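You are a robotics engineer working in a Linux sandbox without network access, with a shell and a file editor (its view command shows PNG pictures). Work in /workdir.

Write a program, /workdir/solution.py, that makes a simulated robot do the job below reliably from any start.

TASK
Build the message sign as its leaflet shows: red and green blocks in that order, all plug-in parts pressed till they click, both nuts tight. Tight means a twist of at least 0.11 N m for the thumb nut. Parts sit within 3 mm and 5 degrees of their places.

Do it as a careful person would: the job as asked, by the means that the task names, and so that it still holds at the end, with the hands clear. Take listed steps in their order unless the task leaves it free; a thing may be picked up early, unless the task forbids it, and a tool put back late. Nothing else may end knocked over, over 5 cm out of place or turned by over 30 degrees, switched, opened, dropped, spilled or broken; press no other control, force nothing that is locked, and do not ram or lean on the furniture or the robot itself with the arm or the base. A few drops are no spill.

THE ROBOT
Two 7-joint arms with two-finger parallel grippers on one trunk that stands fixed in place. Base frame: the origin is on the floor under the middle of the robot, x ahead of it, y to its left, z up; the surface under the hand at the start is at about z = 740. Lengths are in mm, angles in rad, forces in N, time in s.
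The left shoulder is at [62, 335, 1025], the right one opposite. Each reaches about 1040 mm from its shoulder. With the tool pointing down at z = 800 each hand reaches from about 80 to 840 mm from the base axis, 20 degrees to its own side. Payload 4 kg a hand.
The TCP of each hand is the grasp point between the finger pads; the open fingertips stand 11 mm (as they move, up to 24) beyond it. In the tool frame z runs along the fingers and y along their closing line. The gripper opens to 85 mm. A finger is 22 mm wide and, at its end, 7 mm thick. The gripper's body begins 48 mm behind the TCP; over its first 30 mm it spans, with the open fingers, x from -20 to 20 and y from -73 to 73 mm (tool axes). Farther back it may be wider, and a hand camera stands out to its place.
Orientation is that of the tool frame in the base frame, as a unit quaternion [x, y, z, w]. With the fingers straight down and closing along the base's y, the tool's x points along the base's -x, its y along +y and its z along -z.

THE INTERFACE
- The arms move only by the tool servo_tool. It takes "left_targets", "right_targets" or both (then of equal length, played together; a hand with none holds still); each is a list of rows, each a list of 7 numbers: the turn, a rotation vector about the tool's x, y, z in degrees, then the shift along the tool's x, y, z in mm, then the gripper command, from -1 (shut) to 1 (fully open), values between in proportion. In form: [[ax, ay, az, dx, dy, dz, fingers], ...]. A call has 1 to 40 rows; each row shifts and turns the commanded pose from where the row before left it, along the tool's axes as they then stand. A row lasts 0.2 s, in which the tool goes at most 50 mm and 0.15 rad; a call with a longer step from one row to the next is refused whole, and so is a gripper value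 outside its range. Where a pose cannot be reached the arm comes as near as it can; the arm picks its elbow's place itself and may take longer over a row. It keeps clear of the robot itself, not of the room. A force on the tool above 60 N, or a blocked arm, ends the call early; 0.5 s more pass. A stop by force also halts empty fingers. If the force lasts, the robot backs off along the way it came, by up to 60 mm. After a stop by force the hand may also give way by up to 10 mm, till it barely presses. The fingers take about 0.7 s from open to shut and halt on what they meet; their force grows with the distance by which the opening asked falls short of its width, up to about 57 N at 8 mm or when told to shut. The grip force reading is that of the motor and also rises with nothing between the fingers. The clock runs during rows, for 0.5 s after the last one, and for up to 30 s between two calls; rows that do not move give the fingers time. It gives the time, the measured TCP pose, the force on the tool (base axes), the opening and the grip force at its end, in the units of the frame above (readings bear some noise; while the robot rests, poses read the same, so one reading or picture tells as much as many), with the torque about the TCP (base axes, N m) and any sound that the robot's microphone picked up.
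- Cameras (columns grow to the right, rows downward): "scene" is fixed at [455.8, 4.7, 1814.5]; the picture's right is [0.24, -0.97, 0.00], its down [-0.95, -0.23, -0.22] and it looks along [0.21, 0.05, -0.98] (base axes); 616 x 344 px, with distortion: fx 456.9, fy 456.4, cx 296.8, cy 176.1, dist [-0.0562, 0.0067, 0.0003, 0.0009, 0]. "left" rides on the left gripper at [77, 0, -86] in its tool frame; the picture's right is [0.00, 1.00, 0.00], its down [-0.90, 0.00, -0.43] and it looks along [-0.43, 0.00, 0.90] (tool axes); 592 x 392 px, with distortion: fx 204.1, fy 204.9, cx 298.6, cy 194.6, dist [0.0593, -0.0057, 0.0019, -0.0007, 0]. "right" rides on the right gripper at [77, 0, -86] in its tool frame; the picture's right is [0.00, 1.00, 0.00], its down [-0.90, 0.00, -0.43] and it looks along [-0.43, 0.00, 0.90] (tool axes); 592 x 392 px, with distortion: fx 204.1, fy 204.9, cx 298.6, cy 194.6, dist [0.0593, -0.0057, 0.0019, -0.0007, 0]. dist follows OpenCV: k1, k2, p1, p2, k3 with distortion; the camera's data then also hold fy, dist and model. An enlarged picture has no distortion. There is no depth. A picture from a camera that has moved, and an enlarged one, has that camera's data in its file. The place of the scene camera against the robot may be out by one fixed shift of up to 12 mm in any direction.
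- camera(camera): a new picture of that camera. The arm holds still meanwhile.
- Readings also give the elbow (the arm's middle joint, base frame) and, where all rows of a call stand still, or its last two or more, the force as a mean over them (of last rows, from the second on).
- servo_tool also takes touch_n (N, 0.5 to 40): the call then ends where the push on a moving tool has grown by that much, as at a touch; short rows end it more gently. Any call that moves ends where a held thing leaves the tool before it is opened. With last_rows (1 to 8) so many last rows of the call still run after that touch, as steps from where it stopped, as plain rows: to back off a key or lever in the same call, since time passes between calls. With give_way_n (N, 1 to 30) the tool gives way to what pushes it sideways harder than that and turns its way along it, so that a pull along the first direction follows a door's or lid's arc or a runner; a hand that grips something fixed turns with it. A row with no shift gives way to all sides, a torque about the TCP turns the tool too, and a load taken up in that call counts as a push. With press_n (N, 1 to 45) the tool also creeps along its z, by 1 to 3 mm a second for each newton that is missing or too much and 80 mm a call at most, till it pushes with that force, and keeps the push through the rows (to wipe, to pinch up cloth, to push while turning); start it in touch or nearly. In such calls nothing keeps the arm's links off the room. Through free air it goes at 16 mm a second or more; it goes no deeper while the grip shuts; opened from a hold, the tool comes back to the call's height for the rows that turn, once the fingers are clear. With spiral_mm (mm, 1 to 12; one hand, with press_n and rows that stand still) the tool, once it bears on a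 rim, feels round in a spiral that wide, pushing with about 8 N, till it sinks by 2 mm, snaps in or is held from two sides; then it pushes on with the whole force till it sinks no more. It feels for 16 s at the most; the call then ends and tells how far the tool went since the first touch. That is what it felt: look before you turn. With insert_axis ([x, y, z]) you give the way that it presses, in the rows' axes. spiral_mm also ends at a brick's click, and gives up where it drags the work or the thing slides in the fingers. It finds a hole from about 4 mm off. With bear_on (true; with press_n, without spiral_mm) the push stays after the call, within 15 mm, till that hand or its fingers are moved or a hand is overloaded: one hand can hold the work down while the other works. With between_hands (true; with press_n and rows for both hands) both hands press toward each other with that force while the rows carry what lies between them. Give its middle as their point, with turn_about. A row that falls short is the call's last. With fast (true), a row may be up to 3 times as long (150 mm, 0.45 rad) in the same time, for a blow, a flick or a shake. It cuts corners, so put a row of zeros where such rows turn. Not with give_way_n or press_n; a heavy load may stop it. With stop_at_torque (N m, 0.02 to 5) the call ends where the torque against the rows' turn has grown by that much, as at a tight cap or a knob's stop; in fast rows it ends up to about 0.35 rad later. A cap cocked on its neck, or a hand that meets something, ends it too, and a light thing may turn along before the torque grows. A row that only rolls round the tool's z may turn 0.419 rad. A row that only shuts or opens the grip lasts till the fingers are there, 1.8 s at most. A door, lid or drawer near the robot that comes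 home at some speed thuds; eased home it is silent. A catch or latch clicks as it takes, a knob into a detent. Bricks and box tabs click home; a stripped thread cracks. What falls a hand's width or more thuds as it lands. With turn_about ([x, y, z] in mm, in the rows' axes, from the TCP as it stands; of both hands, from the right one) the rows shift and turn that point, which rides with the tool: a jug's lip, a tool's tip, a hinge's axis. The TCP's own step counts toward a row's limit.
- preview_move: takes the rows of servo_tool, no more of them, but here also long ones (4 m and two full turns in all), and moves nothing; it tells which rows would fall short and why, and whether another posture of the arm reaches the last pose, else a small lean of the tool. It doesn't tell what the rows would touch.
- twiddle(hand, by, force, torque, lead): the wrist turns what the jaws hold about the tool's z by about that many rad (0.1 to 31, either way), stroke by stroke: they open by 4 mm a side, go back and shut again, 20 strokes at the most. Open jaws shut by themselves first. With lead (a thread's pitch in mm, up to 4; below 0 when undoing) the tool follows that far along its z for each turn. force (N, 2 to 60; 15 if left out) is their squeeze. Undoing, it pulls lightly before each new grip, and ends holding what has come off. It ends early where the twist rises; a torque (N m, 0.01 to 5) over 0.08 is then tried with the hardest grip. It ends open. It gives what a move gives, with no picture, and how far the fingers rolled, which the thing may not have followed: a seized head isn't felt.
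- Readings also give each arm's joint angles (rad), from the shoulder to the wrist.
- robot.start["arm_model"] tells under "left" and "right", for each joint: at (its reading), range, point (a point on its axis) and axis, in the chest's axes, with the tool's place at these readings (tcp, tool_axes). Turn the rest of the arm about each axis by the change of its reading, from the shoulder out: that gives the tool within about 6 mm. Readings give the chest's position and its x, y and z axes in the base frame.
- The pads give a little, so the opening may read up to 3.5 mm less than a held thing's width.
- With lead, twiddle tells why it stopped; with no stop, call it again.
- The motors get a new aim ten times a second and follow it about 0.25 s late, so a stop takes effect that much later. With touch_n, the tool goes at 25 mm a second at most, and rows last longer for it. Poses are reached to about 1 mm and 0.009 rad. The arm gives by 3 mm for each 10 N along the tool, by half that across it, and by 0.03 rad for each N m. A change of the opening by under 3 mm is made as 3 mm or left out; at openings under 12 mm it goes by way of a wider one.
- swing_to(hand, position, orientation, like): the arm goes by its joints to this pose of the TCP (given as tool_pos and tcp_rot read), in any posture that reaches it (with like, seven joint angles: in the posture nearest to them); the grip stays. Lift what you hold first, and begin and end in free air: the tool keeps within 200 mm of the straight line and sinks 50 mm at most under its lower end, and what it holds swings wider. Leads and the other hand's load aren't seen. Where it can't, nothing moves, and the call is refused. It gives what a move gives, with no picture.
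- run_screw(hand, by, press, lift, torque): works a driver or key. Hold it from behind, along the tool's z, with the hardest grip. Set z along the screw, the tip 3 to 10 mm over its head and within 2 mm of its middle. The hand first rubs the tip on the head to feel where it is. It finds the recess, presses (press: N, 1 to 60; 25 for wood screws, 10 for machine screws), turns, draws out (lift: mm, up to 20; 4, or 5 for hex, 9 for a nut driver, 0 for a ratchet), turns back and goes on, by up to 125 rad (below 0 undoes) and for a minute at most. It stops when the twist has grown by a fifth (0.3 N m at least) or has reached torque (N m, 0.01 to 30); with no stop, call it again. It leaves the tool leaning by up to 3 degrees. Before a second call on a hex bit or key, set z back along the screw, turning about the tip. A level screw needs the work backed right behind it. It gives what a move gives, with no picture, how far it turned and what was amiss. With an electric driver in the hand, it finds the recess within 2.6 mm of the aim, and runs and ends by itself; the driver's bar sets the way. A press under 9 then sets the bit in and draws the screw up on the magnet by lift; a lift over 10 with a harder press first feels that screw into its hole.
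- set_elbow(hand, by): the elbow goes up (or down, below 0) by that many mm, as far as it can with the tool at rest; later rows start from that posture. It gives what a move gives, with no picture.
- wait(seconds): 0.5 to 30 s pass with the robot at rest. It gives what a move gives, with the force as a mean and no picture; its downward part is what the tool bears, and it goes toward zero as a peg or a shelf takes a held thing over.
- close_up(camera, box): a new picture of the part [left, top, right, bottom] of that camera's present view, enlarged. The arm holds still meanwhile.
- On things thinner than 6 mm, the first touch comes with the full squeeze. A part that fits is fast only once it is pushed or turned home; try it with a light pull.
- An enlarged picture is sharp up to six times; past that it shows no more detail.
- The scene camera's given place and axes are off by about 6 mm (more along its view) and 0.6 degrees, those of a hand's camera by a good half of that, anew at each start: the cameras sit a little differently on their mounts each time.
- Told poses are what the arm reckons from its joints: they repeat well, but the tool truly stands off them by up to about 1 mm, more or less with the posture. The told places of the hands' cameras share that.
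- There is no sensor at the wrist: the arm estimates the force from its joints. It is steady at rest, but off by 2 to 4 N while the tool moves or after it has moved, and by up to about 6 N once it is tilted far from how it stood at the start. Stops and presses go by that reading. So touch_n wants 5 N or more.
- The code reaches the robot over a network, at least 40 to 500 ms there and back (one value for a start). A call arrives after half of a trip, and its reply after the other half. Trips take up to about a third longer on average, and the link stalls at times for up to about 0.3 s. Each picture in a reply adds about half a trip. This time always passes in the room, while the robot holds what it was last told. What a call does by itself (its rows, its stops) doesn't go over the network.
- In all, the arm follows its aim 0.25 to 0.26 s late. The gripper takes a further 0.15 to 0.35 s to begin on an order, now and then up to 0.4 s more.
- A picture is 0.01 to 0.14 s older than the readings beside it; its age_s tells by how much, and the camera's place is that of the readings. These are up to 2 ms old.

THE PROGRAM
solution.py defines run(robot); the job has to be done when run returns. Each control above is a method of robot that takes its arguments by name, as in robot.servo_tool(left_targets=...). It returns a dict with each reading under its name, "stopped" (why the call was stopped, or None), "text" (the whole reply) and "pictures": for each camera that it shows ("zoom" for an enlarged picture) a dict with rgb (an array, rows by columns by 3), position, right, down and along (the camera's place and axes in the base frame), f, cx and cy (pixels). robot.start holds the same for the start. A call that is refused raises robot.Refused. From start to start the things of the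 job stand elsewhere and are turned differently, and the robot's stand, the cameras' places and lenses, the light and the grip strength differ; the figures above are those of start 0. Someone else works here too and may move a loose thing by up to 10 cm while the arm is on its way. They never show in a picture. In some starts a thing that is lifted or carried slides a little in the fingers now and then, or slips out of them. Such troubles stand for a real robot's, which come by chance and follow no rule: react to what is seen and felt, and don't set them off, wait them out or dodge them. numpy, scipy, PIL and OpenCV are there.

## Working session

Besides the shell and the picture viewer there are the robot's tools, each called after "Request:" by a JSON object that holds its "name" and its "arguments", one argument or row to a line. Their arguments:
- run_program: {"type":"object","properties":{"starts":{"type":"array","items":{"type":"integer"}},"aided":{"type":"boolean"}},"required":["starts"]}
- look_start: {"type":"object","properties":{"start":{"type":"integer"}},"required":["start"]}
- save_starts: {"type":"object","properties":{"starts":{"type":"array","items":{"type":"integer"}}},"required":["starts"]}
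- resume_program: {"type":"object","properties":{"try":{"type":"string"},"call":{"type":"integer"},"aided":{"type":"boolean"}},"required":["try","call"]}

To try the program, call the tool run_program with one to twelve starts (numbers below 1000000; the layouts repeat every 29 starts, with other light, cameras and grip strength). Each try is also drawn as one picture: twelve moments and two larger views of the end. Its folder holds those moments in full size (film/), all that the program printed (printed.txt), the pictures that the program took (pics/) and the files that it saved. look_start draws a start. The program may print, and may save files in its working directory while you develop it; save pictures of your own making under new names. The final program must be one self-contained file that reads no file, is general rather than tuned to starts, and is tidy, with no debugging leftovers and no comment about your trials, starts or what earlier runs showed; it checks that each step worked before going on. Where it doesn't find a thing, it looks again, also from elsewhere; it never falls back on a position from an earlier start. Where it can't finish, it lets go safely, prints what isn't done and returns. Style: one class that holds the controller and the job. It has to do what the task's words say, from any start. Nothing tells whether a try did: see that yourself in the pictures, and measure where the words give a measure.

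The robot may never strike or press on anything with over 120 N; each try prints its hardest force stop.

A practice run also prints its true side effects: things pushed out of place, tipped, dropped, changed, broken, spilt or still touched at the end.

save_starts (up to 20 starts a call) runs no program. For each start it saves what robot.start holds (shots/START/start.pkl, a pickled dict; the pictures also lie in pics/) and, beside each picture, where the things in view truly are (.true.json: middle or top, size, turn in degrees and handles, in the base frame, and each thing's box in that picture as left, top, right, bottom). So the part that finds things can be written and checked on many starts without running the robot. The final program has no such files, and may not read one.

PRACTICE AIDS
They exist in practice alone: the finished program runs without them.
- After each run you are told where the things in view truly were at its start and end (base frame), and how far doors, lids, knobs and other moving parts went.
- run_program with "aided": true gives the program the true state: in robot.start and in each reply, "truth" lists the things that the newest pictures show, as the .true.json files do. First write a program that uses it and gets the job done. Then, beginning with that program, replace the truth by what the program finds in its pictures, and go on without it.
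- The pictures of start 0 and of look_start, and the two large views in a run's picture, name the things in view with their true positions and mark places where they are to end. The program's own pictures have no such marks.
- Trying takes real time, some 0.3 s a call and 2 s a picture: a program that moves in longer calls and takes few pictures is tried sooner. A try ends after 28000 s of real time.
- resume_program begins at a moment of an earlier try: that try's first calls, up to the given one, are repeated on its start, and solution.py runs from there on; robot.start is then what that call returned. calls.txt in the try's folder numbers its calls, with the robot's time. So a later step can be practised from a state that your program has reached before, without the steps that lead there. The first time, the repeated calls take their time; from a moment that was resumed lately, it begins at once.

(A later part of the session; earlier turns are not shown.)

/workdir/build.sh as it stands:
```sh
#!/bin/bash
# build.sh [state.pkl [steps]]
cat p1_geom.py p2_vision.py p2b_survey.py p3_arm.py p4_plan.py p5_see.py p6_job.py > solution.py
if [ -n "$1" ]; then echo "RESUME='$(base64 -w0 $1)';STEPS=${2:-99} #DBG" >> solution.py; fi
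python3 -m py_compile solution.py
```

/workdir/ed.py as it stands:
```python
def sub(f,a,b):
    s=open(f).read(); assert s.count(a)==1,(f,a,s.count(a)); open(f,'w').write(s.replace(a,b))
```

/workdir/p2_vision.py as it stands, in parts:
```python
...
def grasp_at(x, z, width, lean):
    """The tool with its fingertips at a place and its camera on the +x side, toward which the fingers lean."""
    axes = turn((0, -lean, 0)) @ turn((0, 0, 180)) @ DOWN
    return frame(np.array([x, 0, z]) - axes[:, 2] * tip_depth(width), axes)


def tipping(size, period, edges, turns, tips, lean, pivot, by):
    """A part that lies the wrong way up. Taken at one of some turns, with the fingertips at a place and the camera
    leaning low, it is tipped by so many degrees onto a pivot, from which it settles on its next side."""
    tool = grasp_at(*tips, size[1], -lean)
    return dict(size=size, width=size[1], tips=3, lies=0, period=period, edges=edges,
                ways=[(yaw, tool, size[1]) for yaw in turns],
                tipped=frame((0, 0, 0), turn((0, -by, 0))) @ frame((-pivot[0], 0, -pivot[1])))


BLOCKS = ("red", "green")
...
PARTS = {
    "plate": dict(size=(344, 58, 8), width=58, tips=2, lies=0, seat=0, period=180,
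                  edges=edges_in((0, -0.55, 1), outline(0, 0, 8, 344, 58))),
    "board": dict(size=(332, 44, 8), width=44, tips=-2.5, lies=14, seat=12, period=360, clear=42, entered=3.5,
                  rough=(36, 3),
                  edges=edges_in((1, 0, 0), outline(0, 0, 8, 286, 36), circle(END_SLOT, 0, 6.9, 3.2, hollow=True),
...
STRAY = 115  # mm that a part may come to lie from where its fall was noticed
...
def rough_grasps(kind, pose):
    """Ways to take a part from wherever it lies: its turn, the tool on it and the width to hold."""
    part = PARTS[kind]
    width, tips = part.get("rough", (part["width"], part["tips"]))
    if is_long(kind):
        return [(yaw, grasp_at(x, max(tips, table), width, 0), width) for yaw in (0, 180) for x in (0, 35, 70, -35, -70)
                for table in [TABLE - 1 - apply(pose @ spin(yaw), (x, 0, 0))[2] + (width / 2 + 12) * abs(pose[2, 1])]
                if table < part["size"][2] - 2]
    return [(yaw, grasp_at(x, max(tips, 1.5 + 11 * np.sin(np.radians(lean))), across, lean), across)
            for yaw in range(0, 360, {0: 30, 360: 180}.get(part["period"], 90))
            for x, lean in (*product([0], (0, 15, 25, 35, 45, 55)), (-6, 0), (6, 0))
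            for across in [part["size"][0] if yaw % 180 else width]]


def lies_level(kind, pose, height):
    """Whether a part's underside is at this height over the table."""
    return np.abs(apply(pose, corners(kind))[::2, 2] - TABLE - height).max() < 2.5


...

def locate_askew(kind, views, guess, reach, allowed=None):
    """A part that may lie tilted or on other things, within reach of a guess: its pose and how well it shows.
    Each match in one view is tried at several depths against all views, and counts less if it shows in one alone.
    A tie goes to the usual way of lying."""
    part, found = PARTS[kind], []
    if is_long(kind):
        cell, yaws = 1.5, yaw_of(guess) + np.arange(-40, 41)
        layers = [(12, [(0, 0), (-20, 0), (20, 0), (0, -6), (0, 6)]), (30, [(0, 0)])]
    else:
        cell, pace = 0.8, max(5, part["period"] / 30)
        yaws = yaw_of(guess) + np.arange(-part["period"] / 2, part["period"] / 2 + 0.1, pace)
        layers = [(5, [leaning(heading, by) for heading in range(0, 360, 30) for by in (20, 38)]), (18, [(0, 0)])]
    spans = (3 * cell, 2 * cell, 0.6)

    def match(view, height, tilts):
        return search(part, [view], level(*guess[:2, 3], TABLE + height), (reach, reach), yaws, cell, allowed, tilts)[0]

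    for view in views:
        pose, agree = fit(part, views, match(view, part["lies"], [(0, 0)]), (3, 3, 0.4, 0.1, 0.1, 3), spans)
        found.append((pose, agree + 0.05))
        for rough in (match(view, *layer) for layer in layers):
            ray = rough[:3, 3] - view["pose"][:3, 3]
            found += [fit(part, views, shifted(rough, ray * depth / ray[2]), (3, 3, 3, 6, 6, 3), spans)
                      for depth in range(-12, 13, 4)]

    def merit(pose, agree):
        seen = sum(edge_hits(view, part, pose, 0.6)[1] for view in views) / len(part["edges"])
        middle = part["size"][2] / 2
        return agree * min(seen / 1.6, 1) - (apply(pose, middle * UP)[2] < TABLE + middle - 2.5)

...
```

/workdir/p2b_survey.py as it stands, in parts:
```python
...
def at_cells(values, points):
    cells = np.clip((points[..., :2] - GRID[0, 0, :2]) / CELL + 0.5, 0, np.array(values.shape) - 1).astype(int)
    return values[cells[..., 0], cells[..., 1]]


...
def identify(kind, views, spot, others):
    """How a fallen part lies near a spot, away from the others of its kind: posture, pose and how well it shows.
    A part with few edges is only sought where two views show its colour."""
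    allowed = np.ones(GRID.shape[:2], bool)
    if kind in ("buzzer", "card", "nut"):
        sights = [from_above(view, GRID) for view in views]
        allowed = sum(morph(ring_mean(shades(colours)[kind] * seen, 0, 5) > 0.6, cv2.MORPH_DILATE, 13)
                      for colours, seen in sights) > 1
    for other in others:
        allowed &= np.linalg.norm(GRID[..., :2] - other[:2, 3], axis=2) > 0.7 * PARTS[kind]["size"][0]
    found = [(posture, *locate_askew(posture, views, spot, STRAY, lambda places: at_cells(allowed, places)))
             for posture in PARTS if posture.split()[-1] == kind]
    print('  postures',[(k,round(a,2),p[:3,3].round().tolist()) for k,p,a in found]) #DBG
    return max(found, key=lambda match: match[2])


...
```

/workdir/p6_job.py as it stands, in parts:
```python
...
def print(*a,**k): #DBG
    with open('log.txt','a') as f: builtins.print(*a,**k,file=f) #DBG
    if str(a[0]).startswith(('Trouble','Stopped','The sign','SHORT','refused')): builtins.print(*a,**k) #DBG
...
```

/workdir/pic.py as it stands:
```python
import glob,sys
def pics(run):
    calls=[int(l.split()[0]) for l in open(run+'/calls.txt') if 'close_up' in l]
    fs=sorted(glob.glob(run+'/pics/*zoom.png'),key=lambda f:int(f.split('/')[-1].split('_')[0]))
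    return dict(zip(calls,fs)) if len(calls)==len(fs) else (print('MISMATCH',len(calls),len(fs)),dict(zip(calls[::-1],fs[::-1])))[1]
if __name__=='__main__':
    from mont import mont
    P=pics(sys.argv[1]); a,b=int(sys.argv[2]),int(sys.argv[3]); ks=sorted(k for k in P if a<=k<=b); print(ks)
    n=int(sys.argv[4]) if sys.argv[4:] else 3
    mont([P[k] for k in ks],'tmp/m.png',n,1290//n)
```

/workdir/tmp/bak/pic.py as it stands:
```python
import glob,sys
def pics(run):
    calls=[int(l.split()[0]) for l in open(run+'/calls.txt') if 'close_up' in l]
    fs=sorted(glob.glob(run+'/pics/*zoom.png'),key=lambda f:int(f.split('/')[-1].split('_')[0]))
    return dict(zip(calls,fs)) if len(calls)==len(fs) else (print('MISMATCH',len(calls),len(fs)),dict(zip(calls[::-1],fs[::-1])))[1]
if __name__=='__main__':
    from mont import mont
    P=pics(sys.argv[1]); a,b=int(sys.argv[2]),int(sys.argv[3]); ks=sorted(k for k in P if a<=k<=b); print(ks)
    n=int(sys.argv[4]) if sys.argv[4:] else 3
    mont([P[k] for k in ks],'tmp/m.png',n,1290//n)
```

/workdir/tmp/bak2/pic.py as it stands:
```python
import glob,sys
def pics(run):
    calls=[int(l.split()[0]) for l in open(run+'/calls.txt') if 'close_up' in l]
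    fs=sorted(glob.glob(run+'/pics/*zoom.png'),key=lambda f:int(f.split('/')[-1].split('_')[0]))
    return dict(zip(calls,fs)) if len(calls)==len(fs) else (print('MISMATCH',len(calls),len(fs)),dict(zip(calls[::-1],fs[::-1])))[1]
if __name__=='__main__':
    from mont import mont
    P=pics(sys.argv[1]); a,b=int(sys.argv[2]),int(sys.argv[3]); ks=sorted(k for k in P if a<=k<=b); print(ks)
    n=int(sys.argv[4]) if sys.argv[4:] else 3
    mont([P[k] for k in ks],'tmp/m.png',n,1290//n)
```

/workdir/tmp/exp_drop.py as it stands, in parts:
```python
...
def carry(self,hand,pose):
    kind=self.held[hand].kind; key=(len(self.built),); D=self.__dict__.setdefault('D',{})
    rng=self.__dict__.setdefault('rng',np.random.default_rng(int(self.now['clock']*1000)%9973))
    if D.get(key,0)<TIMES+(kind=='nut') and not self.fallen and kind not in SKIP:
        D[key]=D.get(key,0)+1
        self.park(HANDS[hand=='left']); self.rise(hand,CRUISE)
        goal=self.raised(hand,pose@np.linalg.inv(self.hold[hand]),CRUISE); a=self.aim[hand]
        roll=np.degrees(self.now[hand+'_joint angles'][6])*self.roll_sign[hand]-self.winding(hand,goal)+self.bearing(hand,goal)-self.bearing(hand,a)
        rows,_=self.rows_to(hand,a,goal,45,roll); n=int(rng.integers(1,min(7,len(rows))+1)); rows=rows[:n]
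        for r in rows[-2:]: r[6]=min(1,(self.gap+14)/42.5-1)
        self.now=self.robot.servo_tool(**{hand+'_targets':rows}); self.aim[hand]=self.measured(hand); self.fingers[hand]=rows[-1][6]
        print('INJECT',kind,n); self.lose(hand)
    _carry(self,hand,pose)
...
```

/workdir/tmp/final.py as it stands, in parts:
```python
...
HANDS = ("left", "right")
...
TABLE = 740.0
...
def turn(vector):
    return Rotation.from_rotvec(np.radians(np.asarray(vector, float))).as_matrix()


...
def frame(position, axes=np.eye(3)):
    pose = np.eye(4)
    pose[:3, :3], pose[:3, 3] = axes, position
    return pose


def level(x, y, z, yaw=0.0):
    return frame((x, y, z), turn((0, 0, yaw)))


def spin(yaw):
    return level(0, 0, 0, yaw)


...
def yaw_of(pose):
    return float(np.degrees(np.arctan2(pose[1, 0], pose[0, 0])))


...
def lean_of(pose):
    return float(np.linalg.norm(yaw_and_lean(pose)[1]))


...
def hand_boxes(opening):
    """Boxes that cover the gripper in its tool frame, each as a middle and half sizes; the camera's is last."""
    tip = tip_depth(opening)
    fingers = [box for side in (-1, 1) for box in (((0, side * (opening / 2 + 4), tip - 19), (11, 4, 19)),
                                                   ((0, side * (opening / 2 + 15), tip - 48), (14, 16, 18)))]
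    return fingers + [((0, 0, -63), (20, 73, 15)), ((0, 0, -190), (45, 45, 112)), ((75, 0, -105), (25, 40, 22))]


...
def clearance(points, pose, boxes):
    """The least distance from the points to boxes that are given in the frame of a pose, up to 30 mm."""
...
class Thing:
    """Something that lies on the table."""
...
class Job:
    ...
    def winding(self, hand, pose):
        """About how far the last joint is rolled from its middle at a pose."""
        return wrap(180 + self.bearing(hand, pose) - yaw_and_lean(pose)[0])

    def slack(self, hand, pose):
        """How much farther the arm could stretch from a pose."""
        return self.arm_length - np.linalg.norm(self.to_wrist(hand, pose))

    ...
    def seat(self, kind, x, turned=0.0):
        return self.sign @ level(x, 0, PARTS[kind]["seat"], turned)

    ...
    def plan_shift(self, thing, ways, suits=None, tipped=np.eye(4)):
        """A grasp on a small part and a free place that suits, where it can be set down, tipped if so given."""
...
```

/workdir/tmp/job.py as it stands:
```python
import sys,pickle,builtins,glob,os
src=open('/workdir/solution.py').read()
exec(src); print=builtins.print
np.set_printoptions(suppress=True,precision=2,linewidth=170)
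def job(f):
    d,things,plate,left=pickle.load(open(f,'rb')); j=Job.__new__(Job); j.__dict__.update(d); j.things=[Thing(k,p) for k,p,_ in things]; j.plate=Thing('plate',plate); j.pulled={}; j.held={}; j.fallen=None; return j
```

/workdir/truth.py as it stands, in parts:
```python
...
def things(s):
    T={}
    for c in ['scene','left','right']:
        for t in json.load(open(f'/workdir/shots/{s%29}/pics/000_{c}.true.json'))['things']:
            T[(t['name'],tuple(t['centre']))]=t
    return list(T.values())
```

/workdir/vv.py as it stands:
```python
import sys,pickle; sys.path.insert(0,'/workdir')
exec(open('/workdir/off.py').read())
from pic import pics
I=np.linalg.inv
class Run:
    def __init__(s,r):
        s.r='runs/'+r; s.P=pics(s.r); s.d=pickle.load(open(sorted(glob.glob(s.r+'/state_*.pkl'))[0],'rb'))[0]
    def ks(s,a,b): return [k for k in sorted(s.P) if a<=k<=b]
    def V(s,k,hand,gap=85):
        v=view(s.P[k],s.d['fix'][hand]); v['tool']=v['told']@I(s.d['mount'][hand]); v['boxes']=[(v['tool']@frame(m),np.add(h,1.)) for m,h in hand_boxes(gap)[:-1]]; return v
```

View /workdir/tmp/m.png

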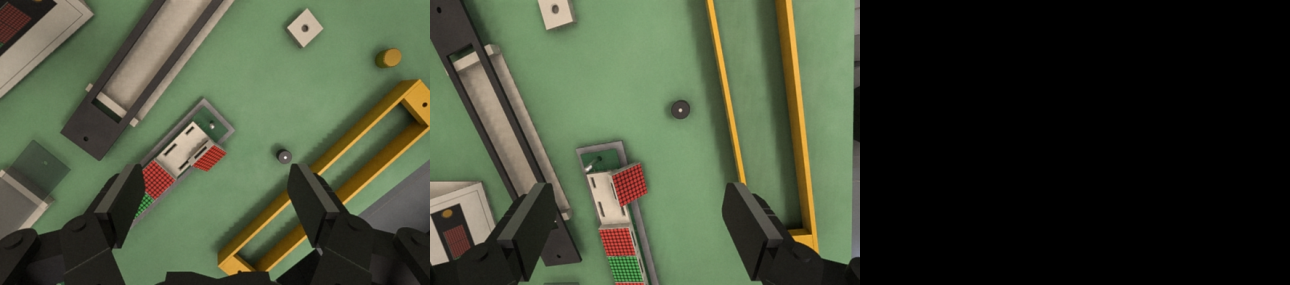

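```bash
cd /workdir && cat > tmp/s3.py <<'E'
exec(open('tmp/job.py').read())
j=job('runs/075_start146/state_317.pkl')
j.things=[t for t in j.things if t.kind!='red']
pose=frame((563.6,-130.8,750.2),turn((0,-46.7,0)))
print(pose[2,:2]*57.3, j.sign[:3,3])
cloud=j.cloud()
for tips in (None,6,8):
  for hand in HANDS:
    out=[]
    for yaw in (0,180):
      for x in (0,-6,6,-10,10):
        for lean in (-45,-30,-15,0,15,30,45):
            t=max(tips or 3.5,1.5+11*np.sin(np.radians(abs(lean))))
            g=pose@spin(yaw)@grasp_at(x,t,38,lean)
            m=j.merit(hand,g,46,cloud)
            if m>0: out.append((round(m,1),yaw,x,lean,round(lean_of(g))))
    print(tips,hand,sorted(out)[::-1][:8])
for yaw,tool,w in rough_grasps('red',pose):
    if yaw%180==0:
        g=pose@spin(yaw)@tool; b=hand_boxes(46)
        print(yaw,round(lean_of(tool)),round(lean_of(g)),tool[0,3].round(),[round(clearance(cloud,g,[x]),1) for x in b],round(j.slack('right',g)),round(j.winding('right',g)),round(g[2,3]+min(g[2,:3]@m-np.abs(g[2,:3])@h for m,h in b),1))
E
./px tmp/s3.py
```

```text
[41.7  0. ] [588.26  -9.6  740.03]
None left [(np.float64(6.7), 0, 10, -45, 2), (np.float64(6.7), 0, -6, -30, 17), (np.float64(6.5), 0, -6, -45, 2), (np.float64(6.2), 180, 6, 30, 17), (np.float64(6.1), 180, -10, 45, 2), (np.float64(6.0), 0, -6, 0, 47), (np.float64(6.0), 0, -6, -15, 32), (np.float64(5.9), 180, 6, 45, 2)]
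None right [(np.float64(6.9), 0, 10, -45, 2), (np.float64(6.8), 0, -6, -30, 17), (np.float64(6.6), 0, -6, -45, 2), (np.float64(6.1), 0, -6, 0, 47), (np.float64(6.1), 0, -6, -15, 32), (np.float64(6.0), 180, 6, 30, 17), (np.float64(5.9), 0, 10, -30, 17), (np.float64(5.4), 180, 6, 15, 32)]
6 left [(np.float64(8.1), 0, -6, 0, 47), (np.float64(7.1), 0, -6, -15, 32), (np.float64(6.7), 180, 6, 15, 32), (np.float64(6.7), 0, 10, -45, 2), (np.float64(6.7), 0, -6, -30, 17), (np.float64(6.6), 0, -10, -15, 32), (np.float64(6.5), 0, -6, -45, 2), (np.float64(6.2), 180, 6, 30, 17)]
6 right [(np.float64(8.3), 0, -6, 0, 47), (np.float64(7.3), 0, -6, -15, 32), (np.float64(6.9), 0, 10, -45, 2), (np.float64(6.8), 0, -6, -30, 17), (np.float64(6.7), 0, -10, -15, 32), (np.float64(6.6), 180, 6, 15, 32), (np.float64(6.6), 0, -6, -45, 2), (np.float64(6.0), 180, 10, 15, 32)]
8 left [(np.float64(9.6), 0, -10, 0, 47), (np.float64(9.5), 0, -6, 0, 47), (np.float64(8.5), 0, -10, -15, 32), (np.float64(8.0), 180, 10, 15, 32), (np.float64(7.8), 0, -6, -15, 32), (np.float64(7.4), 180, 6, 15, 32), (np.float64(7.3), 0, 10, 15, 62), (np.float64(7.3), 0, 10, 0, 47)]
8 right [(np.float64(9.7), 0, -10, 0, 47), (np.float64(9.6), 0, -6, 0, 47), (np.float64(8.6), 0, -10, -15, 32), (np.float64(8.0), 0, -6, -15, 32), (np.float64(7.9), 180, 10, 15, 32), (np.float64(7.5), 0, 10, 0, 47), (np.float64(7.5), 0, 6, 0, 47), (np.float64(7.5), 0, 0, 0, 47)]
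0 0 47 0.0 [np.float64(1.2), np.float64(27.2), np.float64(2.1), np.float64(29.4), np.float64(30.0), np.float64(26.3), np.float64(30.0)] 402 38 745.3
0 15 62 -6.0 [np.float64(4.3), np.float64(30.0), np.float64(5.3), np.float64(16.6), np.float64(14.2), np.float64(-1.6), np.float64(30.0)] 422 45 744.0
0 25 72 -10.0 [np.float64(5.1), np.float64(30.0), np.float64(6.3), np.float64(9.6), np.float64(3.2), np.float64(-14.1), np.float64(30.0)] 414 48 743.4
0 35 82 -13.0 [np.float64(5.5), np.float64(30.0), np.float64(6.7), np.float64(8.2), np.float64(-7.1), np.float64(-29.6), np.float64(30.0)] 390 50 725.6
0 45 92 -16.0 [np.float64(5.3), np.float64(30.0), np.float64(6.5), np.float64(8.2), np.float64(-6.9), np.float64(-44.5), np.float64(30.0)] 353 51 701.9
0 55 102 -19.0 [np.float64(4.4), np.float64(30.0), np.float64(5.6), np.float64(8.2), np.float64(-4.9), np.float64(-24.8), np.float64(12.8)] 307 50 647.5
0 0 47 -6.0 [np.float64(4.4), np.float64(28.9), np.float64(5.3), np.float64(23.6), np.float64(27.3), np.float64(21.0), np.float64(30.0)] 404 39 740.9
0 0 47 6.0 [np.float64(1.2), np.float64(26.9), np.float64(2.1), np.float64(30.0), np.float64(30.0), np.float64(30.0), np.float64(30.0)] 399 38 749.7
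180 0 47 0.0 [np.float64(2.1), np.float64(29.4), np.float64(1.2), np.float64(27.2), np.float64(30.0), np.float64(26.3), np.float64(5.9)] 402 -142 745.3
180 15 32 -6.0 [np.float64(0.3), np.float64(30.0), np.float64(-0.6), np.float64(23.2), np.float64(30.0), np.float64(30.0), np.float64(30.0)] 350 -148 748.3
180 25 22 -10.0 [np.float64(0.7), np.float64(28.6), np.float64(-0.4), np.float64(21.9), np.float64(30.0), np.float64(30.0), np.float64(30.0)] 305 -151 751.3
180 35 12 -13.0 [np.float64(1.3), np.float64(23.9), np.float64(0.1), np.float64(20.5), np.float64(30.0), np.float64(30.0), np.float64(30.0)] 255 -155 754.4
180 45 2 -16.0 [np.float64(1.8), np.float64(19.3), np.float64(0.5), np.float64(19.0), np.float64(30.0), np.float64(30.0), np.float64(30.0)] 203 -157 757.3
180 55 8 -19.0 [np.float64(2.0), np.float64(14.5), np.float64(0.8), np.float64(17.1), np.float64(30.0), np.float64(30.0), np.float64(30.0)] 150 -159 756.9
180 0 47 -6.0 [np.float64(2.1), np.float64(30.0), np.float64(1.2), np.float64(26.9), np.float64(30.0), np.float64(30.0), np.float64(10.4)] 399 -142 749.7
180 0 47 6.0 [np.float64(5.3), np.float64(23.6), np.float64(4.4), np.float64(28.9), np.float64(27.3), np.float64(21.0), np.float64(-0.1)] 404 -141 740.9
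```

```bash
cd /workdir && for f in runs/0{34,43,48,53,57,69,75}_*/log.txt; do [ -f $f ] && grep -v '^SHORT' $f | grep -B1 -E 'Trouble: .* slipped' | grep -v '^--' | awk 'NR%2==1{a=$1} NR%2==0{print a, $3,$4}'; done | sort | uniq -c; cat > tmp/s3.py <<'E'
exec(open('tmp/job.py').read())
import vv
R=vv.Run('075_start146')
j=job('runs/075_start146/state_383.pkl')
j.things=[t for t in j.things if t.kind!='red']
u=j.unknown; print(u[np.linalg.norm(u[:,:2]-(560,-131),axis=1)<90], j.sign[:3,3],yaw_of(j.sign))
pose=frame((563.6,-130.8,750.2),turn((0,-46.7,0)))
cloud=j.cloud()
for yaw,tool,w in rough_grasps('red',pose):
    if yaw%180==0:
        g=pose@spin(yaw)@tool; b=hand_boxes(46)
        print(yaw,round(lean_of(tool)),round(lean_of(g)),tool[0,3].round(),[float(round(clearance(cloud,g,[x]),1)) for x in b],j.merit('right',g,46,cloud))
E
./px tmp/s3.py
```

```text
      1 held back plate
      2 lower driver board
      1 settle red block
      1 taken buzzer slipped.
      4 taken driver board
      6 taken green block
     10 taken red block
      3 taken surround slipped.
      6 taken thumb nut
      2 taken window slipped.
[] [582.92  -6.31 740.01] 90.46036097211716
0 0 47 0.0 [-3.3, 22.3, -3.2, 26.7, 30.0, 26.3, 30.0] -1.0
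0 15 62 -6.0 [-1.5, 27.2, -1.2, 16.6, 14.2, -1.6, 30.0] -1.0
0 25 72 -10.0 [-1.1, 28.7, -0.7, 9.6, 3.2, -14.1, 30.0] -1.0
0 35 82 -13.0 [-1.0, 28.8, -0.6, 8.2, -7.1, -29.6, 30.0] -1.0
0 45 92 -16.0 [-1.4, 28.4, -0.9, 8.2, -6.9, -44.5, 30.0] -1.0
0 55 102 -19.0 [-2.0, 27.7, -1.7, 8.2, -4.9, -24.8, 12.8] -1.0
0 0 47 -6.0 [-0.4, 23.2, -0.1, 23.6, 27.3, 21.0, 30.0] -1.0
0 0 47 6.0 [-3.3, 22.3, -3.2, 26.7, 30.0, 30.0, 30.0] -1.0
180 0 47 0.0 [-3.2, 26.7, -3.3, 22.3, 30.0, 26.3, 5.9] -1.0
180 15 32 -6.0 [-3.8, 25.7, -3.3, 19.7, 30.0, 30.0, 30.0] -1.0
180 25 22 -10.0 [-3.0, 21.0, -3.2, 19.5, 30.0, 30.0, 30.0] -1.0
180 35 12 -13.0 [-2.5, 16.4, -2.5, 19.2, 30.0, 30.0, 30.0] -1.0
180 45 2 -16.0 [-2.2, 11.7, -2.2, 18.8, 30.0, 30.0, 30.0] -1.0
180 55 8 -19.0 [-2.4, 7.0, -2.4, 17.1, 30.0, 30.0, 30.0] -1.0
180 0 47 -6.0 [-3.2, 26.7, -3.3, 22.3, 30.0, 30.0, 10.4] -1.0
180 0 47 6.0 [-0.1, 23.6, -0.4, 23.2, 27.3, 21.0, -0.1] -1.0
```

```bash
cd /workdir && cat > tmp/e1.py <<'E'
from ed import sub
v='p2_vision.py'
sub(v,'''    """Ways to take a part from wherever it lies: its turn, the tool on it and the width to hold."""
''','''    """Ways to take a part from wherever it lies: its turn, the tool on it and the width to hold. What leans on
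    something else may also be taken off its middle, and a block by its upper half."""
''')
sub(v,'''    return [(yaw, grasp_at(x, max(tips, 1.5 + 11 * np.sin(np.radians(lean))), across, lean), across)
            for yaw in range(0, 360, {0: 30, 360: 180}.get(part["period"], 90))
            for x, lean in (*product([0], (0, 15, 25, 35, 45, 55)), (-6, 0), (6, 0))
''','''    holds = [*product([0], [tips], (0, 15, 25, 35, 45, 55)), (-6, tips, 0), (6, tips, 0)]
    if not lies_level(kind, pose, 0):
        depths = (tips, 7.5) if kind in BLOCKS else (tips,)
        holds += product(np.array((-1, 0, 1)) * part["size"][0] / 5, depths, range(-45, 46, 15))
    return [(yaw, grasp_at(x, max(z, 1.5 + 11 * np.sin(np.radians(abs(lean)))), across, lean), across)
            for yaw in range(0, 360, {0: 30, 360: 180}.get(part["period"], 90)) for x, z, lean in holds
''')
sub(v,'''def locate_askew(kind, views, guess, reach, allowed=None):
    """A part that may lie tilted or on other things, within reach of a guess: its pose and how well it shows.
    Each match in one view is tried at several depths against all views, and counts less if it shows in one alone.
    A tie goes to the usual way of lying."""''','''def locate_fallen(kind, views, guess, allowed, askew):
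    """A part that has strayed from a guess, lying level or perhaps askew and on other things: its pose and how well
    it shows. Each match in one view is tried at several depths against all views, and counts less if it shows in
    one alone. A tie goes to the usual way of lying."""''')
sub(v,'for by in (20, 38)]','for by in (18, 33, 48)]')
sub(v,'(reach, reach), yaws, cell, allowed, tilts)[0]','(STRAY, STRAY), yaws, cell, allowed, tilts)[0]')
sub(v,'for rough in (match(view, *layer) for layer in layers):','for rough in (match(view, *layer) for layer in layers if askew):')
b='p2b_survey.py'
sub(b,'''    found = [(posture, *locate_askew(posture, views, spot, STRAY, lambda places: at_cells(allowed, places)))
             for posture in PARTS if posture.split()[-1] == kind]
    print('  postures',[(k,round(a,2),p[:3,3].round().tolist()) for k,p,a in found]) #DBG
    return max(found, key=lambda match: match[2])
''','''    for askew in (False, True):
        found = [(posture, *locate_fallen(posture, views, spot, lambda places: at_cells(allowed, places), askew))
                 for posture in PARTS if posture.split()[-1] == kind]
        print('  postures',[(k,round(float(a),2),p[:3,3].round().tolist()) for k,p,a in found]) #DBG
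        best = max(found, key=lambda match: match[2])
        if best[2] > 0.97:
            break
    return best
''')
E
./px tmp/e1.py && ./build.sh && grep -n -E '^3[5-6][0-9] .*close_up' runs/075_start146/calls.txt | head; cat > tmp/s3.py <<'E'
exec(open('tmp/job.py').read())
import vv,time
j=job('runs/075_start146/state_383.pkl')
j.things=[t for t in j.things if t.kind!='red']
t=Thing('red',frame((563.6,-130.8,750.2),turn((0,-46.7,0)))); j.things.append(t)
t0=time.time(); g,p=j.plan_shift(t,rough_grasps('red',t.pose)); print(g.hand,g.merit,g.yaw,g.tool,g.opening,p[:3,3],time.time()-t0)
R=vv.Run('075_start146')
for ks in (sys.argv[1:],):
  for hand in HANDS:
    V=[R.V(int(k),hand) for k in ks]
    others=[j.seat(k,x) for k,x in j.built if k=='red']
    t0=time.time(); k,p,a=identify('red',V,level(577,-108,TABLE,0),others); print(hand,k,p[:3,3],p[2,:2]*57.3,a,time.time()-t0)
E
```

```text
351:351 632.4 s close_up
360:360 642.3 s close_up
362:362 644.1 s close_up
364:364 648.7 s close_up
369:369 689.7 s close_up
```

```bash
cd /workdir && ./px tmp/s3.py 360 362 364; python3 pic.py runs/075_start146 360 364 3
```

```text
right 2.974499598544655 0 [[ 0.71 -0.   -0.71 23.8 ]
 [-0.   -1.    0.    0.  ]
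 [-0.71  0.   -0.71 25.48]
 [ 0.    0.    0.    1.  ]] 52 [492.   0. 740.] 1.6186673641204834
  postures [('red', 0.28, [558.0, -130.0, 740.0]), ('overturned red', 0.38, [590.0, -35.0, 740.0]), ('toppled red', 0.52, [571.0, -129.0, 740.0])]
  postures [('red', 0.76, [564.0, -131.0, 751.0]), ('overturned red', 0.41, [567.0, -126.0, 750.0]), ('toppled red', 0.52, [571.0, -129.0, 740.0])]
left red [ 563.66 -130.98  750.58] [42.01 -0.07] 0.7643229166666666 77.61610221862793
  postures [('red', 0.25, [552.0, -134.0, 740.0]), ('overturned red', 0.37, [559.0, -127.0, 740.0]), ('toppled red', 0.62, [571.0, -129.0, 740.0])]
  postures [('red', 0.49, [563.0, -134.0, 745.0]), ('overturned red', 0.49, [563.0, -129.0, 750.0]), ('toppled red', 0.84, [543.0, -132.0, 743.0])]
right toppled red [ 542.93 -131.76  743.23] [-39.62  -0.12] 0.8358974358974359 89.83512616157532
[360, 362, 364]
```

View /workdir/tmp/m.png

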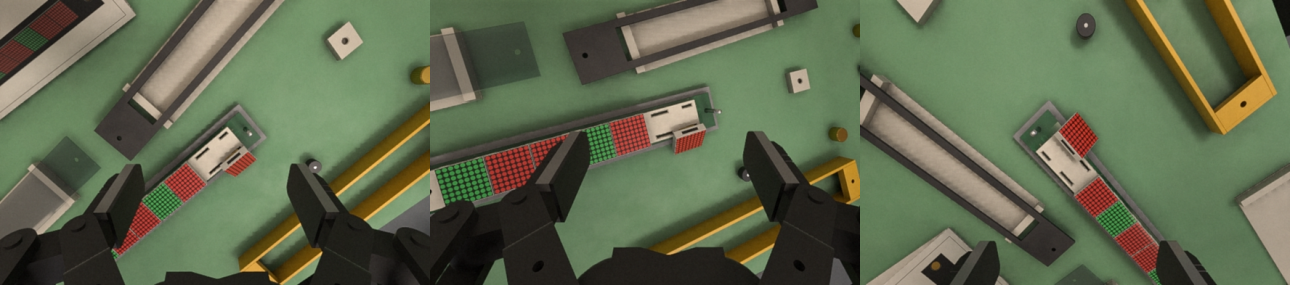

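```bash
cd /workdir && cat > tmp/e1.py <<'E'
from ed import sub
sub('p2_vision.py','width=size[1], tips=3, lies=0','width=size[1], tips=max(3, size[2] - 18), lies=0')
sub('tmp/exp_drop.py','min(7,len(rows))+1','len(rows)+1')
E
./px tmp/e1.py && ./build.sh && cat tmp/exp_drop.py >> solution.py && python3 -m py_compile solution.py
```

```text
(no output)
```

Request:
{"name": "run_program", "arguments": {
  "starts": [143,145,146,147,150,151],
  "aided": true
}}

```text
start 143: the program ran to its end; ended at 2042 s after 1031 calls; force stops 0; side effects: none; picture: runs/076_start143/film.png
truly, at the start (base frame, mm): sign back plate middle [667.0, 99.0, 764.0], turned -82.0 degrees; driver board middle [535.0, 316.0, 758.0], turned -90.0 degrees; sign surround middle [483.0, -176.0, 752.0], turned -93.0 degrees; sign window middle [782.0, 277.0, 755.0], turned -88.0 degrees; sign bezel middle [817.0, -121.0, 756.0], turned -92.0 degrees; green dot matrix block middle [874.0, 303.0, 747.0], turned 163.0 degrees; red dot matrix block middle [629.0, 423.0, 747.0], turned 147.0 degrees; red dot matrix block middle [570.0, -49.0, 747.0], turned 20.0 degrees; green dot matrix block middle [561.0, 46.0, 747.0], turned 119.0 degrees; red dot matrix block middle [703.0, 382.0, 747.0], turned 21.0 degrees; red dot matrix block middle [618.0, 338.0, 747.0], turned -11.0 degrees; controller card middle [479.0, 85.0, 747.0], turned -111.0 degrees; buzzer middle [636.0, -224.0, 748.0], turned 91.0 degrees; thumb nut middle [805.0, -376.0, 747.0], turned -34.0 degrees; thumb nut middle [699.0, -275.0, 747.0], turned -171.0 degrees; buzzer holder middle [690.0, -220.0, 745.0], turned -90.0 degrees
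truly, at the end (base frame, mm): sign back plate middle [653.0, 83.0, 764.0], turned -89.0 degrees; driver board middle [653.0, 83.0, 756.0], turned -89.0 degrees; sign surround middle [653.0, 83.0, 760.0], turned -89.0 degrees; sign window middle [737.0, 194.0, 741.0], turned -80.0 degrees; sign bezel middle [817.0, -121.0, 756.0], turned -92.0 degrees; green dot matrix block middle [653.0, 63.0, 762.0], turned 91.0 degrees; red dot matrix block middle [655.0, -14.0, 762.0], turned -89.0 degrees; red dot matrix block middle [652.0, 141.0, 762.0], turned -89.0 degrees; green dot matrix block middle [651.0, 180.0, 762.0], turned 91.0 degrees; red dot matrix block middle [654.0, 25.0, 762.0], turned 91.0 degrees; red dot matrix block middle [653.0, 102.0, 762.0], turned -89.0 degrees; controller card middle [656.0, -49.0, 762.0], turned -89.0 degrees; buzzer middle [650.0, 215.0, 762.0], turned 100.0 degrees; thumb nut middle [805.0, -376.0, 747.0], turned -34.0 degrees; thumb nut middle [699.0, -275.0, 747.0], turned -171.0 degrees; power lead middle [619.0, -475.0, 743.0]
Trouble: the driver board slipped.
Trouble: the green block slipped.
Trouble: the red block slipped.
Trouble: the red block slipped.
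Trouble: the green block slipped.
Trouble: the fingers missed the red block.
Trouble: the red block slipped.
Trouble: the red block slipped.
Trouble: the buzzer slipped.
Trouble: the controller card slipped.
Trouble: the surround slipped.
Trouble: the window slipped.
Trouble: the window is no longer there.
Trouble: the window is no longer there.
Trouble: the window is no longer there.
Trouble: the window is no longer there.
Trouble: the window is no longer there.
Stopped. Not fitted: window, bezel, thumb nut, thumb nut.

start 145: the program ran to its end; ended at 2731 s after 1337 calls; force stops 0; side effects: test lead a was pushed out of place; picture: runs/076_start145/film.png
truly, at the start (base frame, mm): sign back plate middle [665.0, -13.0, 764.0], turned -83.0 degrees; driver board middle [503.0, 236.0, 758.0], turned -92.0 degrees; sign surround middle [488.0, -163.0, 752.0], turned -90.0 degrees; sign window middle [791.0, 254.0, 755.0], turned -100.0 degrees; sign bezel middle [784.0, -171.0, 756.0], turned -90.0 degrees; green dot matrix block middle [595.0, 409.0, 747.0], turned 109.0 degrees; red dot matrix block middle [676.0, 381.0, 747.0], turned -37.0 degrees; red dot matrix block middle [570.0, -224.0, 747.0], turned -148.0 degrees; green dot matrix block middle [603.0, -322.0, 747.0], turned -35.0 degrees; red dot matrix block middle [600.0, 216.0, 747.0], turned -115.0 degrees; red dot matrix block middle [631.0, 282.0, 747.0], turned -91.0 degrees; controller card middle [543.0, -418.0, 747.0], turned 74.0 degrees; buzzer middle [548.0, -4.0, 748.0], turned 95.0 degrees; thumb nut middle [854.0, -69.0, 747.0], turned 180.0 degrees; thumb nut middle [692.0, -428.0, 747.0], turned -108.0 degrees; parts rest middle [503.0, 236.0, 747.0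], turned -92.0 degrees
truly, at the end (base frame, mm): sign back plate middle [646.0, -28.0, 764.0], turned -84.0 degrees; driver board middle [647.0, -28.0, 756.0], turned -84.0 degrees; sign surround middle [646.0, -28.0, 760.0], turned -84.0 degrees; sign window middle [646.0, -28.0, 773.0], turned -84.0 degrees; sign bezel middle [646.0, -28.0, 777.0], turned -84.0 degrees; green dot matrix block middle [636.0, 68.0, 762.0], turned 96.0 degrees; red dot matrix block middle [657.0, -125.0, 762.0], turned 96.0 degrees; red dot matrix block middle [645.0, -9.0, 762.0], turned -84.0 degrees; green dot matrix block middle [649.0, -48.0, 762.0], turned 96.0 degrees; red dot matrix block middle [653.0, -86.0, 762.0], turned -84.0 degrees; red dot matrix block middle [640.0, 30.0, 762.0], turned -84.0 degrees; buzzer middle [633.0, 103.0, 762.0], turned 9.0 degrees; thumb nut middle [672.0, -28.0, 787.0], turned 165.0 degrees; thumb nut middle [630.0, 129.0, 787.0], turned -121.0 degrees; power lead middle [619.0, -525.0, 743.0]; power plug middle [714.0, -477.0, 747.0], turned -90.0 degrees
Trouble: the driver board slipped.
Trouble: the green block slipped.
Trouble: the red block slipped.
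Trouble: the red block slipped.
Trouble: the green block slipped.
Trouble: the red block slipped.
Trouble: the red block slipped.
Trouble: the buzzer slipped.
Trouble: the controller card slipped.
Trouble: the surround slipped.
Trouble: the window slipped.
Trouble: the bezel slipped.
Trouble: the thumb nut slipped.
Trouble: the thumb nut slipped.
Trouble: there is no room to work.
Trouble: there is no room to work.
Trouble: the thumb nut is not where it was seen.
Trouble: the fingers missed the thumb nut.
Trouble: the fingers missed the thumb nut.
Trouble: the fingers missed the thumb nut.
Trouble: the thumb nut is not where it was seen.
Trouble: the fingers missed the thumb nut.
Trouble: the fingers missed the thumb nut.
Trouble: the fingers missed the thumb nut.
Trouble: there is no room to work.
Trouble: the thumb nut is not where it was seen.
Stopped. Not fitted: thumb nut.

start 146: the program ran to its end; ended at 2137 s after 1017 calls; force stops 0; side effects: none; picture: runs/076_start146/film.png
truly, at the start (base frame, mm): sign back plate middle [591.0, -10.0, 764.0], turned 91.0 degrees; driver board middle [415.0, 173.0, 758.0], turned -89.0 degrees; sign surround middle [418.0, -205.0, 752.0], turned -87.0 degrees; sign window middle [689.0, 183.0, 755.0], turned -88.0 degrees; sign bezel middle [697.0, -195.0, 756.0], turned -84.0 degrees; green dot matrix block middle [610.0, 346.0, 747.0], turned 27.0 degrees; red dot matrix block middle [522.0, 249.0, 747.0], turned -91.0 degrees; red dot matrix block middle [579.0, -254.0, 747.0], turned -63.0 degrees; green dot matrix block middle [507.0, -130.0, 747.0], turned -73.0 degrees; red dot matrix block middle [588.0, 269.0, 747.0], turned -3.0 degrees; red dot matrix block middle [506.0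, 332.0, 747.0], turned -38.0 degrees; controller card middle [581.0, -468.0, 747.0], turned -169.0 degrees; buzzer middle [488.0, -201.0, 748.0], turned -1.0 degrees; thumb nut middle [643.0, -463.0, 747.0], turned -72.0 degrees; thumb nut middle [494.0, -373.0, 747.0], turned -87.0 degrees; buzzer holder middle [590.0, -320.0, 745.0], turned -90.0 degrees
truly, at the end (base frame, mm): sign back plate middle [588.0, -7.0, 764.0], turned 91.0 degrees; driver board middle [589.0, -8.0, 756.0], turned -89.0 degrees; sign surround middle [588.0, -8.0, 760.0], turned -89.0 degrees; sign window middle [661.0, 91.0, 761.0], turned -98.0 degrees; sign bezel middle [697.0, -195.0, 756.0], turned -84.0 degrees; green dot matrix block middle [589.0, -27.0, 762.0], turned -88.0 degrees; red dot matrix block middle [587.0, 51.0, 762.0], turned 91.0 degrees; red dot matrix block middle [588.0, 12.0, 762.0], turned -89.0 degrees; green dot matrix block middle [586.0, 89.0, 762.0], turned -89.0 degrees; red dot matrix block middle [590.0, -66.0, 762.0], turned 91.0 degrees; red dot matrix block middle [591.0, -105.0, 762.0], turned 91.0 degrees; controller card middle [592.0, -140.0, 762.0], turned -89.0 degrees; buzzer middle [585.0, 124.0, 762.0], turned -61.0 degrees; thumb nut middle [643.0, -463.0, 747.0], turned -72.0 degrees; thumb nut middle [494.0, -373.0, 747.0], turned -87.0 degrees; power lead middle [519.0, -575.0, 743.0]
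Trouble: the driver board slipped.
Trouble: the green block slipped.
refused
SHORT right  [-9.43  2.21  1.24] 0.6481547422748585 346 [1.639, 1.216, 1.84, 2.121, 1.529, -1.388, -1.178] [45.8, 67.1, 1165.0] [-0.5, 0.6, 0.5] []
SHORT right  [-57.47  97.98 -30.2 ] 34.54457269502191 151 [0.74, 1.292, 2.114, 1.74, 1.705, -2.007, -3.061] [369.9, -68.0, 1136.0] [-0.8, 1.9, 2.3] []
Trouble: the red block slipped.
Trouble: the red block slipped.
SHORT left  [-5.12  7.81 -2.47] 0.2783613226168796 105 [0.225, 1.044, -0.71, 1.141, 0.648, 1.168, 0.63] [414.1, 255.9, 1240.1] [1.8, -1.3, 0.7] []
Trouble: the green block slipped.
Trouble: the red block slipped.
Trouble: the red block slipped.
SHORT left  [-0.82  0.6  -4.91] 0.5042673107118848 230 [-0.466, 0.304, 0.028, 1.665, -0.019, 1.175, -1.07] [170.0, 391.0, 1425.8] [2.7, -0.7, -1.6] []
SHORT right  [-0.79  6.23  0.05] 0.45686916578447423 151 [0.061, 0.97, -0.7, 1.3, 0.637, 1.093, 0.763] [404.1, -316.1, 1266.0] [1.4, 0.1, 0.4] []
Trouble: the buzzer slipped.
SHORT left  [-3.04 -1.43  3.75] 0.44408928116726604 230 [-0.396, 0.288, 0.103, 1.658, -0.026, 1.199, -1.072] [169.0, 381.0, 1428.0] [1.4, 0.0, -1.3] []
Trouble: the controller card slipped.
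Trouble: the surround slipped.
Trouble: the window slipped.
Trouble: the window is not where it was seen.
Trouble: the window is not where it was seen.
Trouble: the window is not where it was seen.
Trouble: the window is not where it was seen.
Trouble: the window is not where it was seen.
Stopped. Not fitted: window, bezel, thumb nut, thumb nut.

start 147: the program ran to its end; ended at 1668 s after 757 calls; force stops 0; side effects: sign block on the floor; picture: runs/076_start147/film.png
truly, at the start (base frame, mm): sign back plate middle [644.0, 0.0, 764.0], turned -90.0 degrees; driver board middle [466.0, 205.0, 758.0], turned -96.0 degrees; sign surround middle [480.0, -215.0, 752.0], turned -90.0 degrees; sign window middle [728.0, 175.0, 755.0], turned -90.0 degrees; sign bezel middle [732.0, -195.0, 756.0], turned -91.0 degrees; green dot matrix block middle [627.0, 279.0, 747.0], turned -174.0 degrees; red dot matrix block middle [598.0, 342.0, 747.0], turned 55.0 degrees; red dot matrix block middle [413.0, -233.0, 747.0], turned 79.0 degrees; green dot matrix block middle [453.0, -470.0, 747.0], turned 97.0 degrees; red dot matrix block middle [563.0, 225.0, 747.0], turned 1.0 degrees; red dot matrix block middle [631.0, 209.0, 747.0], turned -5.0 degrees; controller card middle [559.0, -336.0, 747.0], turned 83.0 degrees; buzzer middle [700.0, -450.0, 748.0], turned 150.0 degrees; thumb nut middle [544.0, -133.0, 747.0], turned -177.0 degrees; thumb nut middle [631.0, -267.0, 747.0], turned -143.0 degrees; parts rest middle [466.0, 205.0, 747.0], turned -96.0 degrees
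truly, at the end (base frame, mm): sign back plate middle [642.0, 0.0, 764.0], turned -90.0 degrees; driver board middle [641.0, 0.0, 756.0], turned -90.0 degrees; sign surround middle [480.0, -215.0, 752.0], turned -90.0 degrees; sign window middle [728.0, 175.0, 755.0], turned -90.0 degrees; sign bezel middle [732.0, -195.0, 756.0], turned -91.0 degrees; green dot matrix block middle [642.0, 97.0, 762.0], turned -90.0 degrees; red dot matrix block middle [641.0, -58.0, 762.0], turned -91.0 degrees; red dot matrix block middle [124.0, -238.0, 7.0], turned -56.0 degrees; green dot matrix block middle [641.0, -19.0, 762.0], turned 90.0 degrees; red dot matrix block middle [642.0, 20.0, 762.0], turned 90.0 degrees; red dot matrix block middle [642.0, 58.0, 762.0], turned -90.0 degrees; controller card middle [559.0, -336.0, 747.0], turned 83.0 degrees; buzzer middle [700.0, -450.0, 748.0], turned 150.0 degrees; thumb nut middle [544.0, -133.0, 747.0], turned -177.0 degrees; thumb nut middle [631.0, -267.0, 747.0], turned -143.0 degrees; power lead middle [569.0, -575.0, 743.0]
Trouble: the driver board slipped.
Trouble: the green block slipped.
Trouble: the red block slipped.
Trouble: the red block slipped.
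Trouble: the green block slipped.
Trouble: the red block slipped.
Trouble: the red block is not where it was seen.
Trouble: the red block is not where it was seen.
Trouble: the red block is not where it was seen.
Trouble: no red block is in sight.
Trouble: the red block is not where it was seen.
Trouble: no red block is in sight.
Trouble: no red block is in sight.
Stopped. Not fitted: red block, buzzer, controller card, surround, window, bezel, thumb nut, thumb nut.

start 150: the program ran to its end; ended at 2460 s after 1142 calls; force stops 0; side effects: none; picture: runs/076_start150/film.png
truly, at the start (base frame, mm): sign back plate middle [570.0, 77.0, 764.0], turned -88.0 degrees; driver board middle [444.0, 245.0, 758.0], turned -89.0 degrees; sign surround middle [473.0, -174.0, 752.0], turned -88.0 degrees; sign window middle [719.0, 249.0, 755.0], turned -94.0 degrees; sign bezel middle [733.0, -135.0, 756.0], turned -87.0 degrees; green dot matrix block middle [531.0, 391.0, 747.0], turned -101.0 degrees; red dot matrix block middle [567.0, 296.0, 747.0], turned 107.0 degrees; red dot matrix block middle [679.0, -349.0, 747.0], turned 173.0 degrees; green dot matrix block middle [649.0, -133.0, 747.0], turned -58.0 degrees; red dot matrix block middle [593.0, 378.0, 747.0], turned 89.0 degrees; red dot matrix block middle [631.0, 295.0, 747.0], turned 69.0 degrees; controller card middle [573.0, -266.0, 747.0], turned 17.0 degrees; buzzer middle [577.0, -187.0, 748.0], turned -32.0 degrees; thumb nut middle [641.0, -297.0, 747.0], turned 96.0 degrees; thumb nut middle [581.0, -139.0, 747.0], turned 157.0 degrees; parts rest middle [444.0, 245.0, 747.0], turned -89.0 degrees
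truly, at the end (base frame, mm): sign back plate middle [569.0, 79.0, 764.0], turned -89.0 degrees; driver board middle [569.0, 79.0, 756.0], turned -89.0 degrees; sign surround middle [570.0, 79.0, 760.0], turned -89.0 degrees; sign window middle [509.0, 89.0, 743.0], turned -89.0 degrees; sign bezel middle [733.0, -135.0, 756.0], turned -87.0 degrees; green dot matrix block middle [567.0, 176.0, 762.0], turned -89.0 degrees; red dot matrix block middle [571.0, 21.0, 762.0], turned -89.0 degrees; red dot matrix block middle [572.0, -18.0, 762.0], turned 91.0 degrees; green dot matrix block middle [570.0, 59.0, 762.0], turned -89.0 degrees; red dot matrix block middle [569.0, 98.0, 762.0], turned -88.0 degrees; red dot matrix block middle [568.0, 137.0, 762.0], turned 91.0 degrees; controller card middle [573.0, -53.0, 762.0], turned 92.0 degrees; buzzer middle [566.0, 211.0, 762.0], turned -64.0 degrees; thumb nut middle [641.0, -297.0, 747.0], turned 96.0 degrees; thumb nut middle [582.0, -139.0, 747.0], turned 157.0 degrees; power lead middle [569.0, -475.0, 743.0]
Trouble: the driver board slipped.
Trouble: the green block slipped.
Trouble: the red block slipped.
Trouble: the red block slipped.
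Trouble: the green block slipped.
Trouble: the red block slipped.
Trouble: the red block slipped.
Trouble: the buzzer is no longer there.
Trouble: the buzzer is not where it was seen.
Trouble: the buzzer slipped.
SHORT left  [ 1.69 -1.2  27.8 ] 0.41006622094071465 506 [-0.171, 1.353, -1.503, 2.529, 2.112, 1.841, -2.211] [461.1, 410.8, 1122.1] [0.4, -0.6, 1.1] []
Trouble: the controller card slipped.
Trouble: the surround slipped.
Trouble: the window slipped.
Trouble: the window cannot be taken where it lies.
Trouble: there is no room to work.
Trouble: there is no room to work.
Trouble: there is no room to work.
Trouble: there is no room to work.
Trouble: there is no room to work.
Stopped. Not fitted: window, bezel, thumb nut, thumb nut.

start 151: the program ran to its end; ended at 1706 s after 834 calls; force stops 0; side effects: none; picture: runs/076_start151/film.png
truly, at the start (base frame, mm): sign back plate middle [538.0, -100.0, 764.0], turned -85.0 degrees; driver board middle [423.0, 68.0, 758.0], turned -81.0 degrees; sign surround middle [394.0, -294.0, 752.0], turned -97.0 degrees; sign window middle [748.0, 109.0, 755.0], turned -94.0 degrees; sign bezel middle [678.0, -285.0, 756.0], turned -88.0 degrees; green dot matrix block middle [521.0, 174.0, 747.0], turned -32.0 degrees; red dot matrix block middle [560.0, 288.0, 747.0], turned -139.0 degrees; red dot matrix block middle [570.0, -424.0, 747.0], turned -108.0 degrees; green dot matrix block middle [497.0, -402.0, 747.0], turned 121.0 degrees; red dot matrix block middle [658.0, 92.0, 747.0], turned 11.0 degrees; red dot matrix block middle [413.0, 323.0, 747.0], turned -49.0 degrees; controller card middle [658.0, -59.0, 747.0], turned -145.0 degrees; buzzer middle [610.0, -277.0, 748.0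], turned -124.0 degrees; thumb nut middle [599.0, -486.0, 747.0], turned -8.0 degrees; thumb nut middle [408.0, -507.0, 747.0], turned -18.0 degrees; parts rest middle [423.0, 68.0, 747.0], turned -81.0 degrees
truly, at the end (base frame, mm): sign back plate middle [538.0, -100.0, 764.0], turned -85.0 degrees; driver board middle [537.0, -101.0, 756.0], turned -85.0 degrees; sign surround middle [394.0, -294.0, 752.0], turned -97.0 degrees; sign window middle [748.0, 109.0, 755.0], turned -94.0 degrees; sign bezel middle [678.0, -285.0, 756.0], turned -88.0 degrees; green dot matrix block middle [529.0, -4.0, 762.0], turned -85.0 degrees; red dot matrix block middle [536.0, -81.0, 762.0], turned 95.0 degrees; red dot matrix block middle [542.0, -159.0, 762.0], turned -85.0 degrees; green dot matrix block middle [539.0, -120.0, 762.0], turned -85.0 degrees; red dot matrix block middle [532.0, -43.0, 762.0], turned -85.0 degrees; red dot matrix block middle [546.0, -197.0, 762.0], turned -85.0 degrees; controller card middle [658.0, -59.0, 747.0], turned -145.0 degrees; buzzer middle [590.0, -215.0, 748.0], turned -102.0 degrees; thumb nut middle [599.0, -486.0, 747.0], turned -8.0 degrees; thumb nut middle [408.0, -507.0, 747.0], turned -18.0 degrees; power lead middle [519.0, -625.0, 743.0]
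Trouble: the driver board slipped.
Trouble: the green block slipped.
Trouble: the red block slipped.
Trouble: the red block slipped.
Trouble: the green block slipped.
SHORT left  [-1.95 -4.46  0.6 ] 0.30276061403443055 67 [0.569, 1.119, -0.562, 0.864, 0.527, 1.272, 0.476] [381.1, 132.1, 1210.9] [0.2, -0.4, 0.2] []
Trouble: the red block slipped.
SHORT right  [2.7 1.7 3.3] 0.70043337462064 233 [-0.518, 0.307, -0.073, 1.634, 0.033, 1.208, -1.127] [167.0, -397.0, 1426.0] [-0.3, 1.7, 1.1] []
Trouble: the red block slipped.
Trouble: the buzzer slipped.
Trouble: the buzzer is no longer there.
Trouble: the buzzer is no longer there.
Trouble: the buzzer is no longer there.
Trouble: the buzzer is no longer there.
Trouble: the buzzer is no longer there.
Stopped. Not fitted: buzzer, controller card, surround, window, bezel, thumb nut, thumb nut.
```

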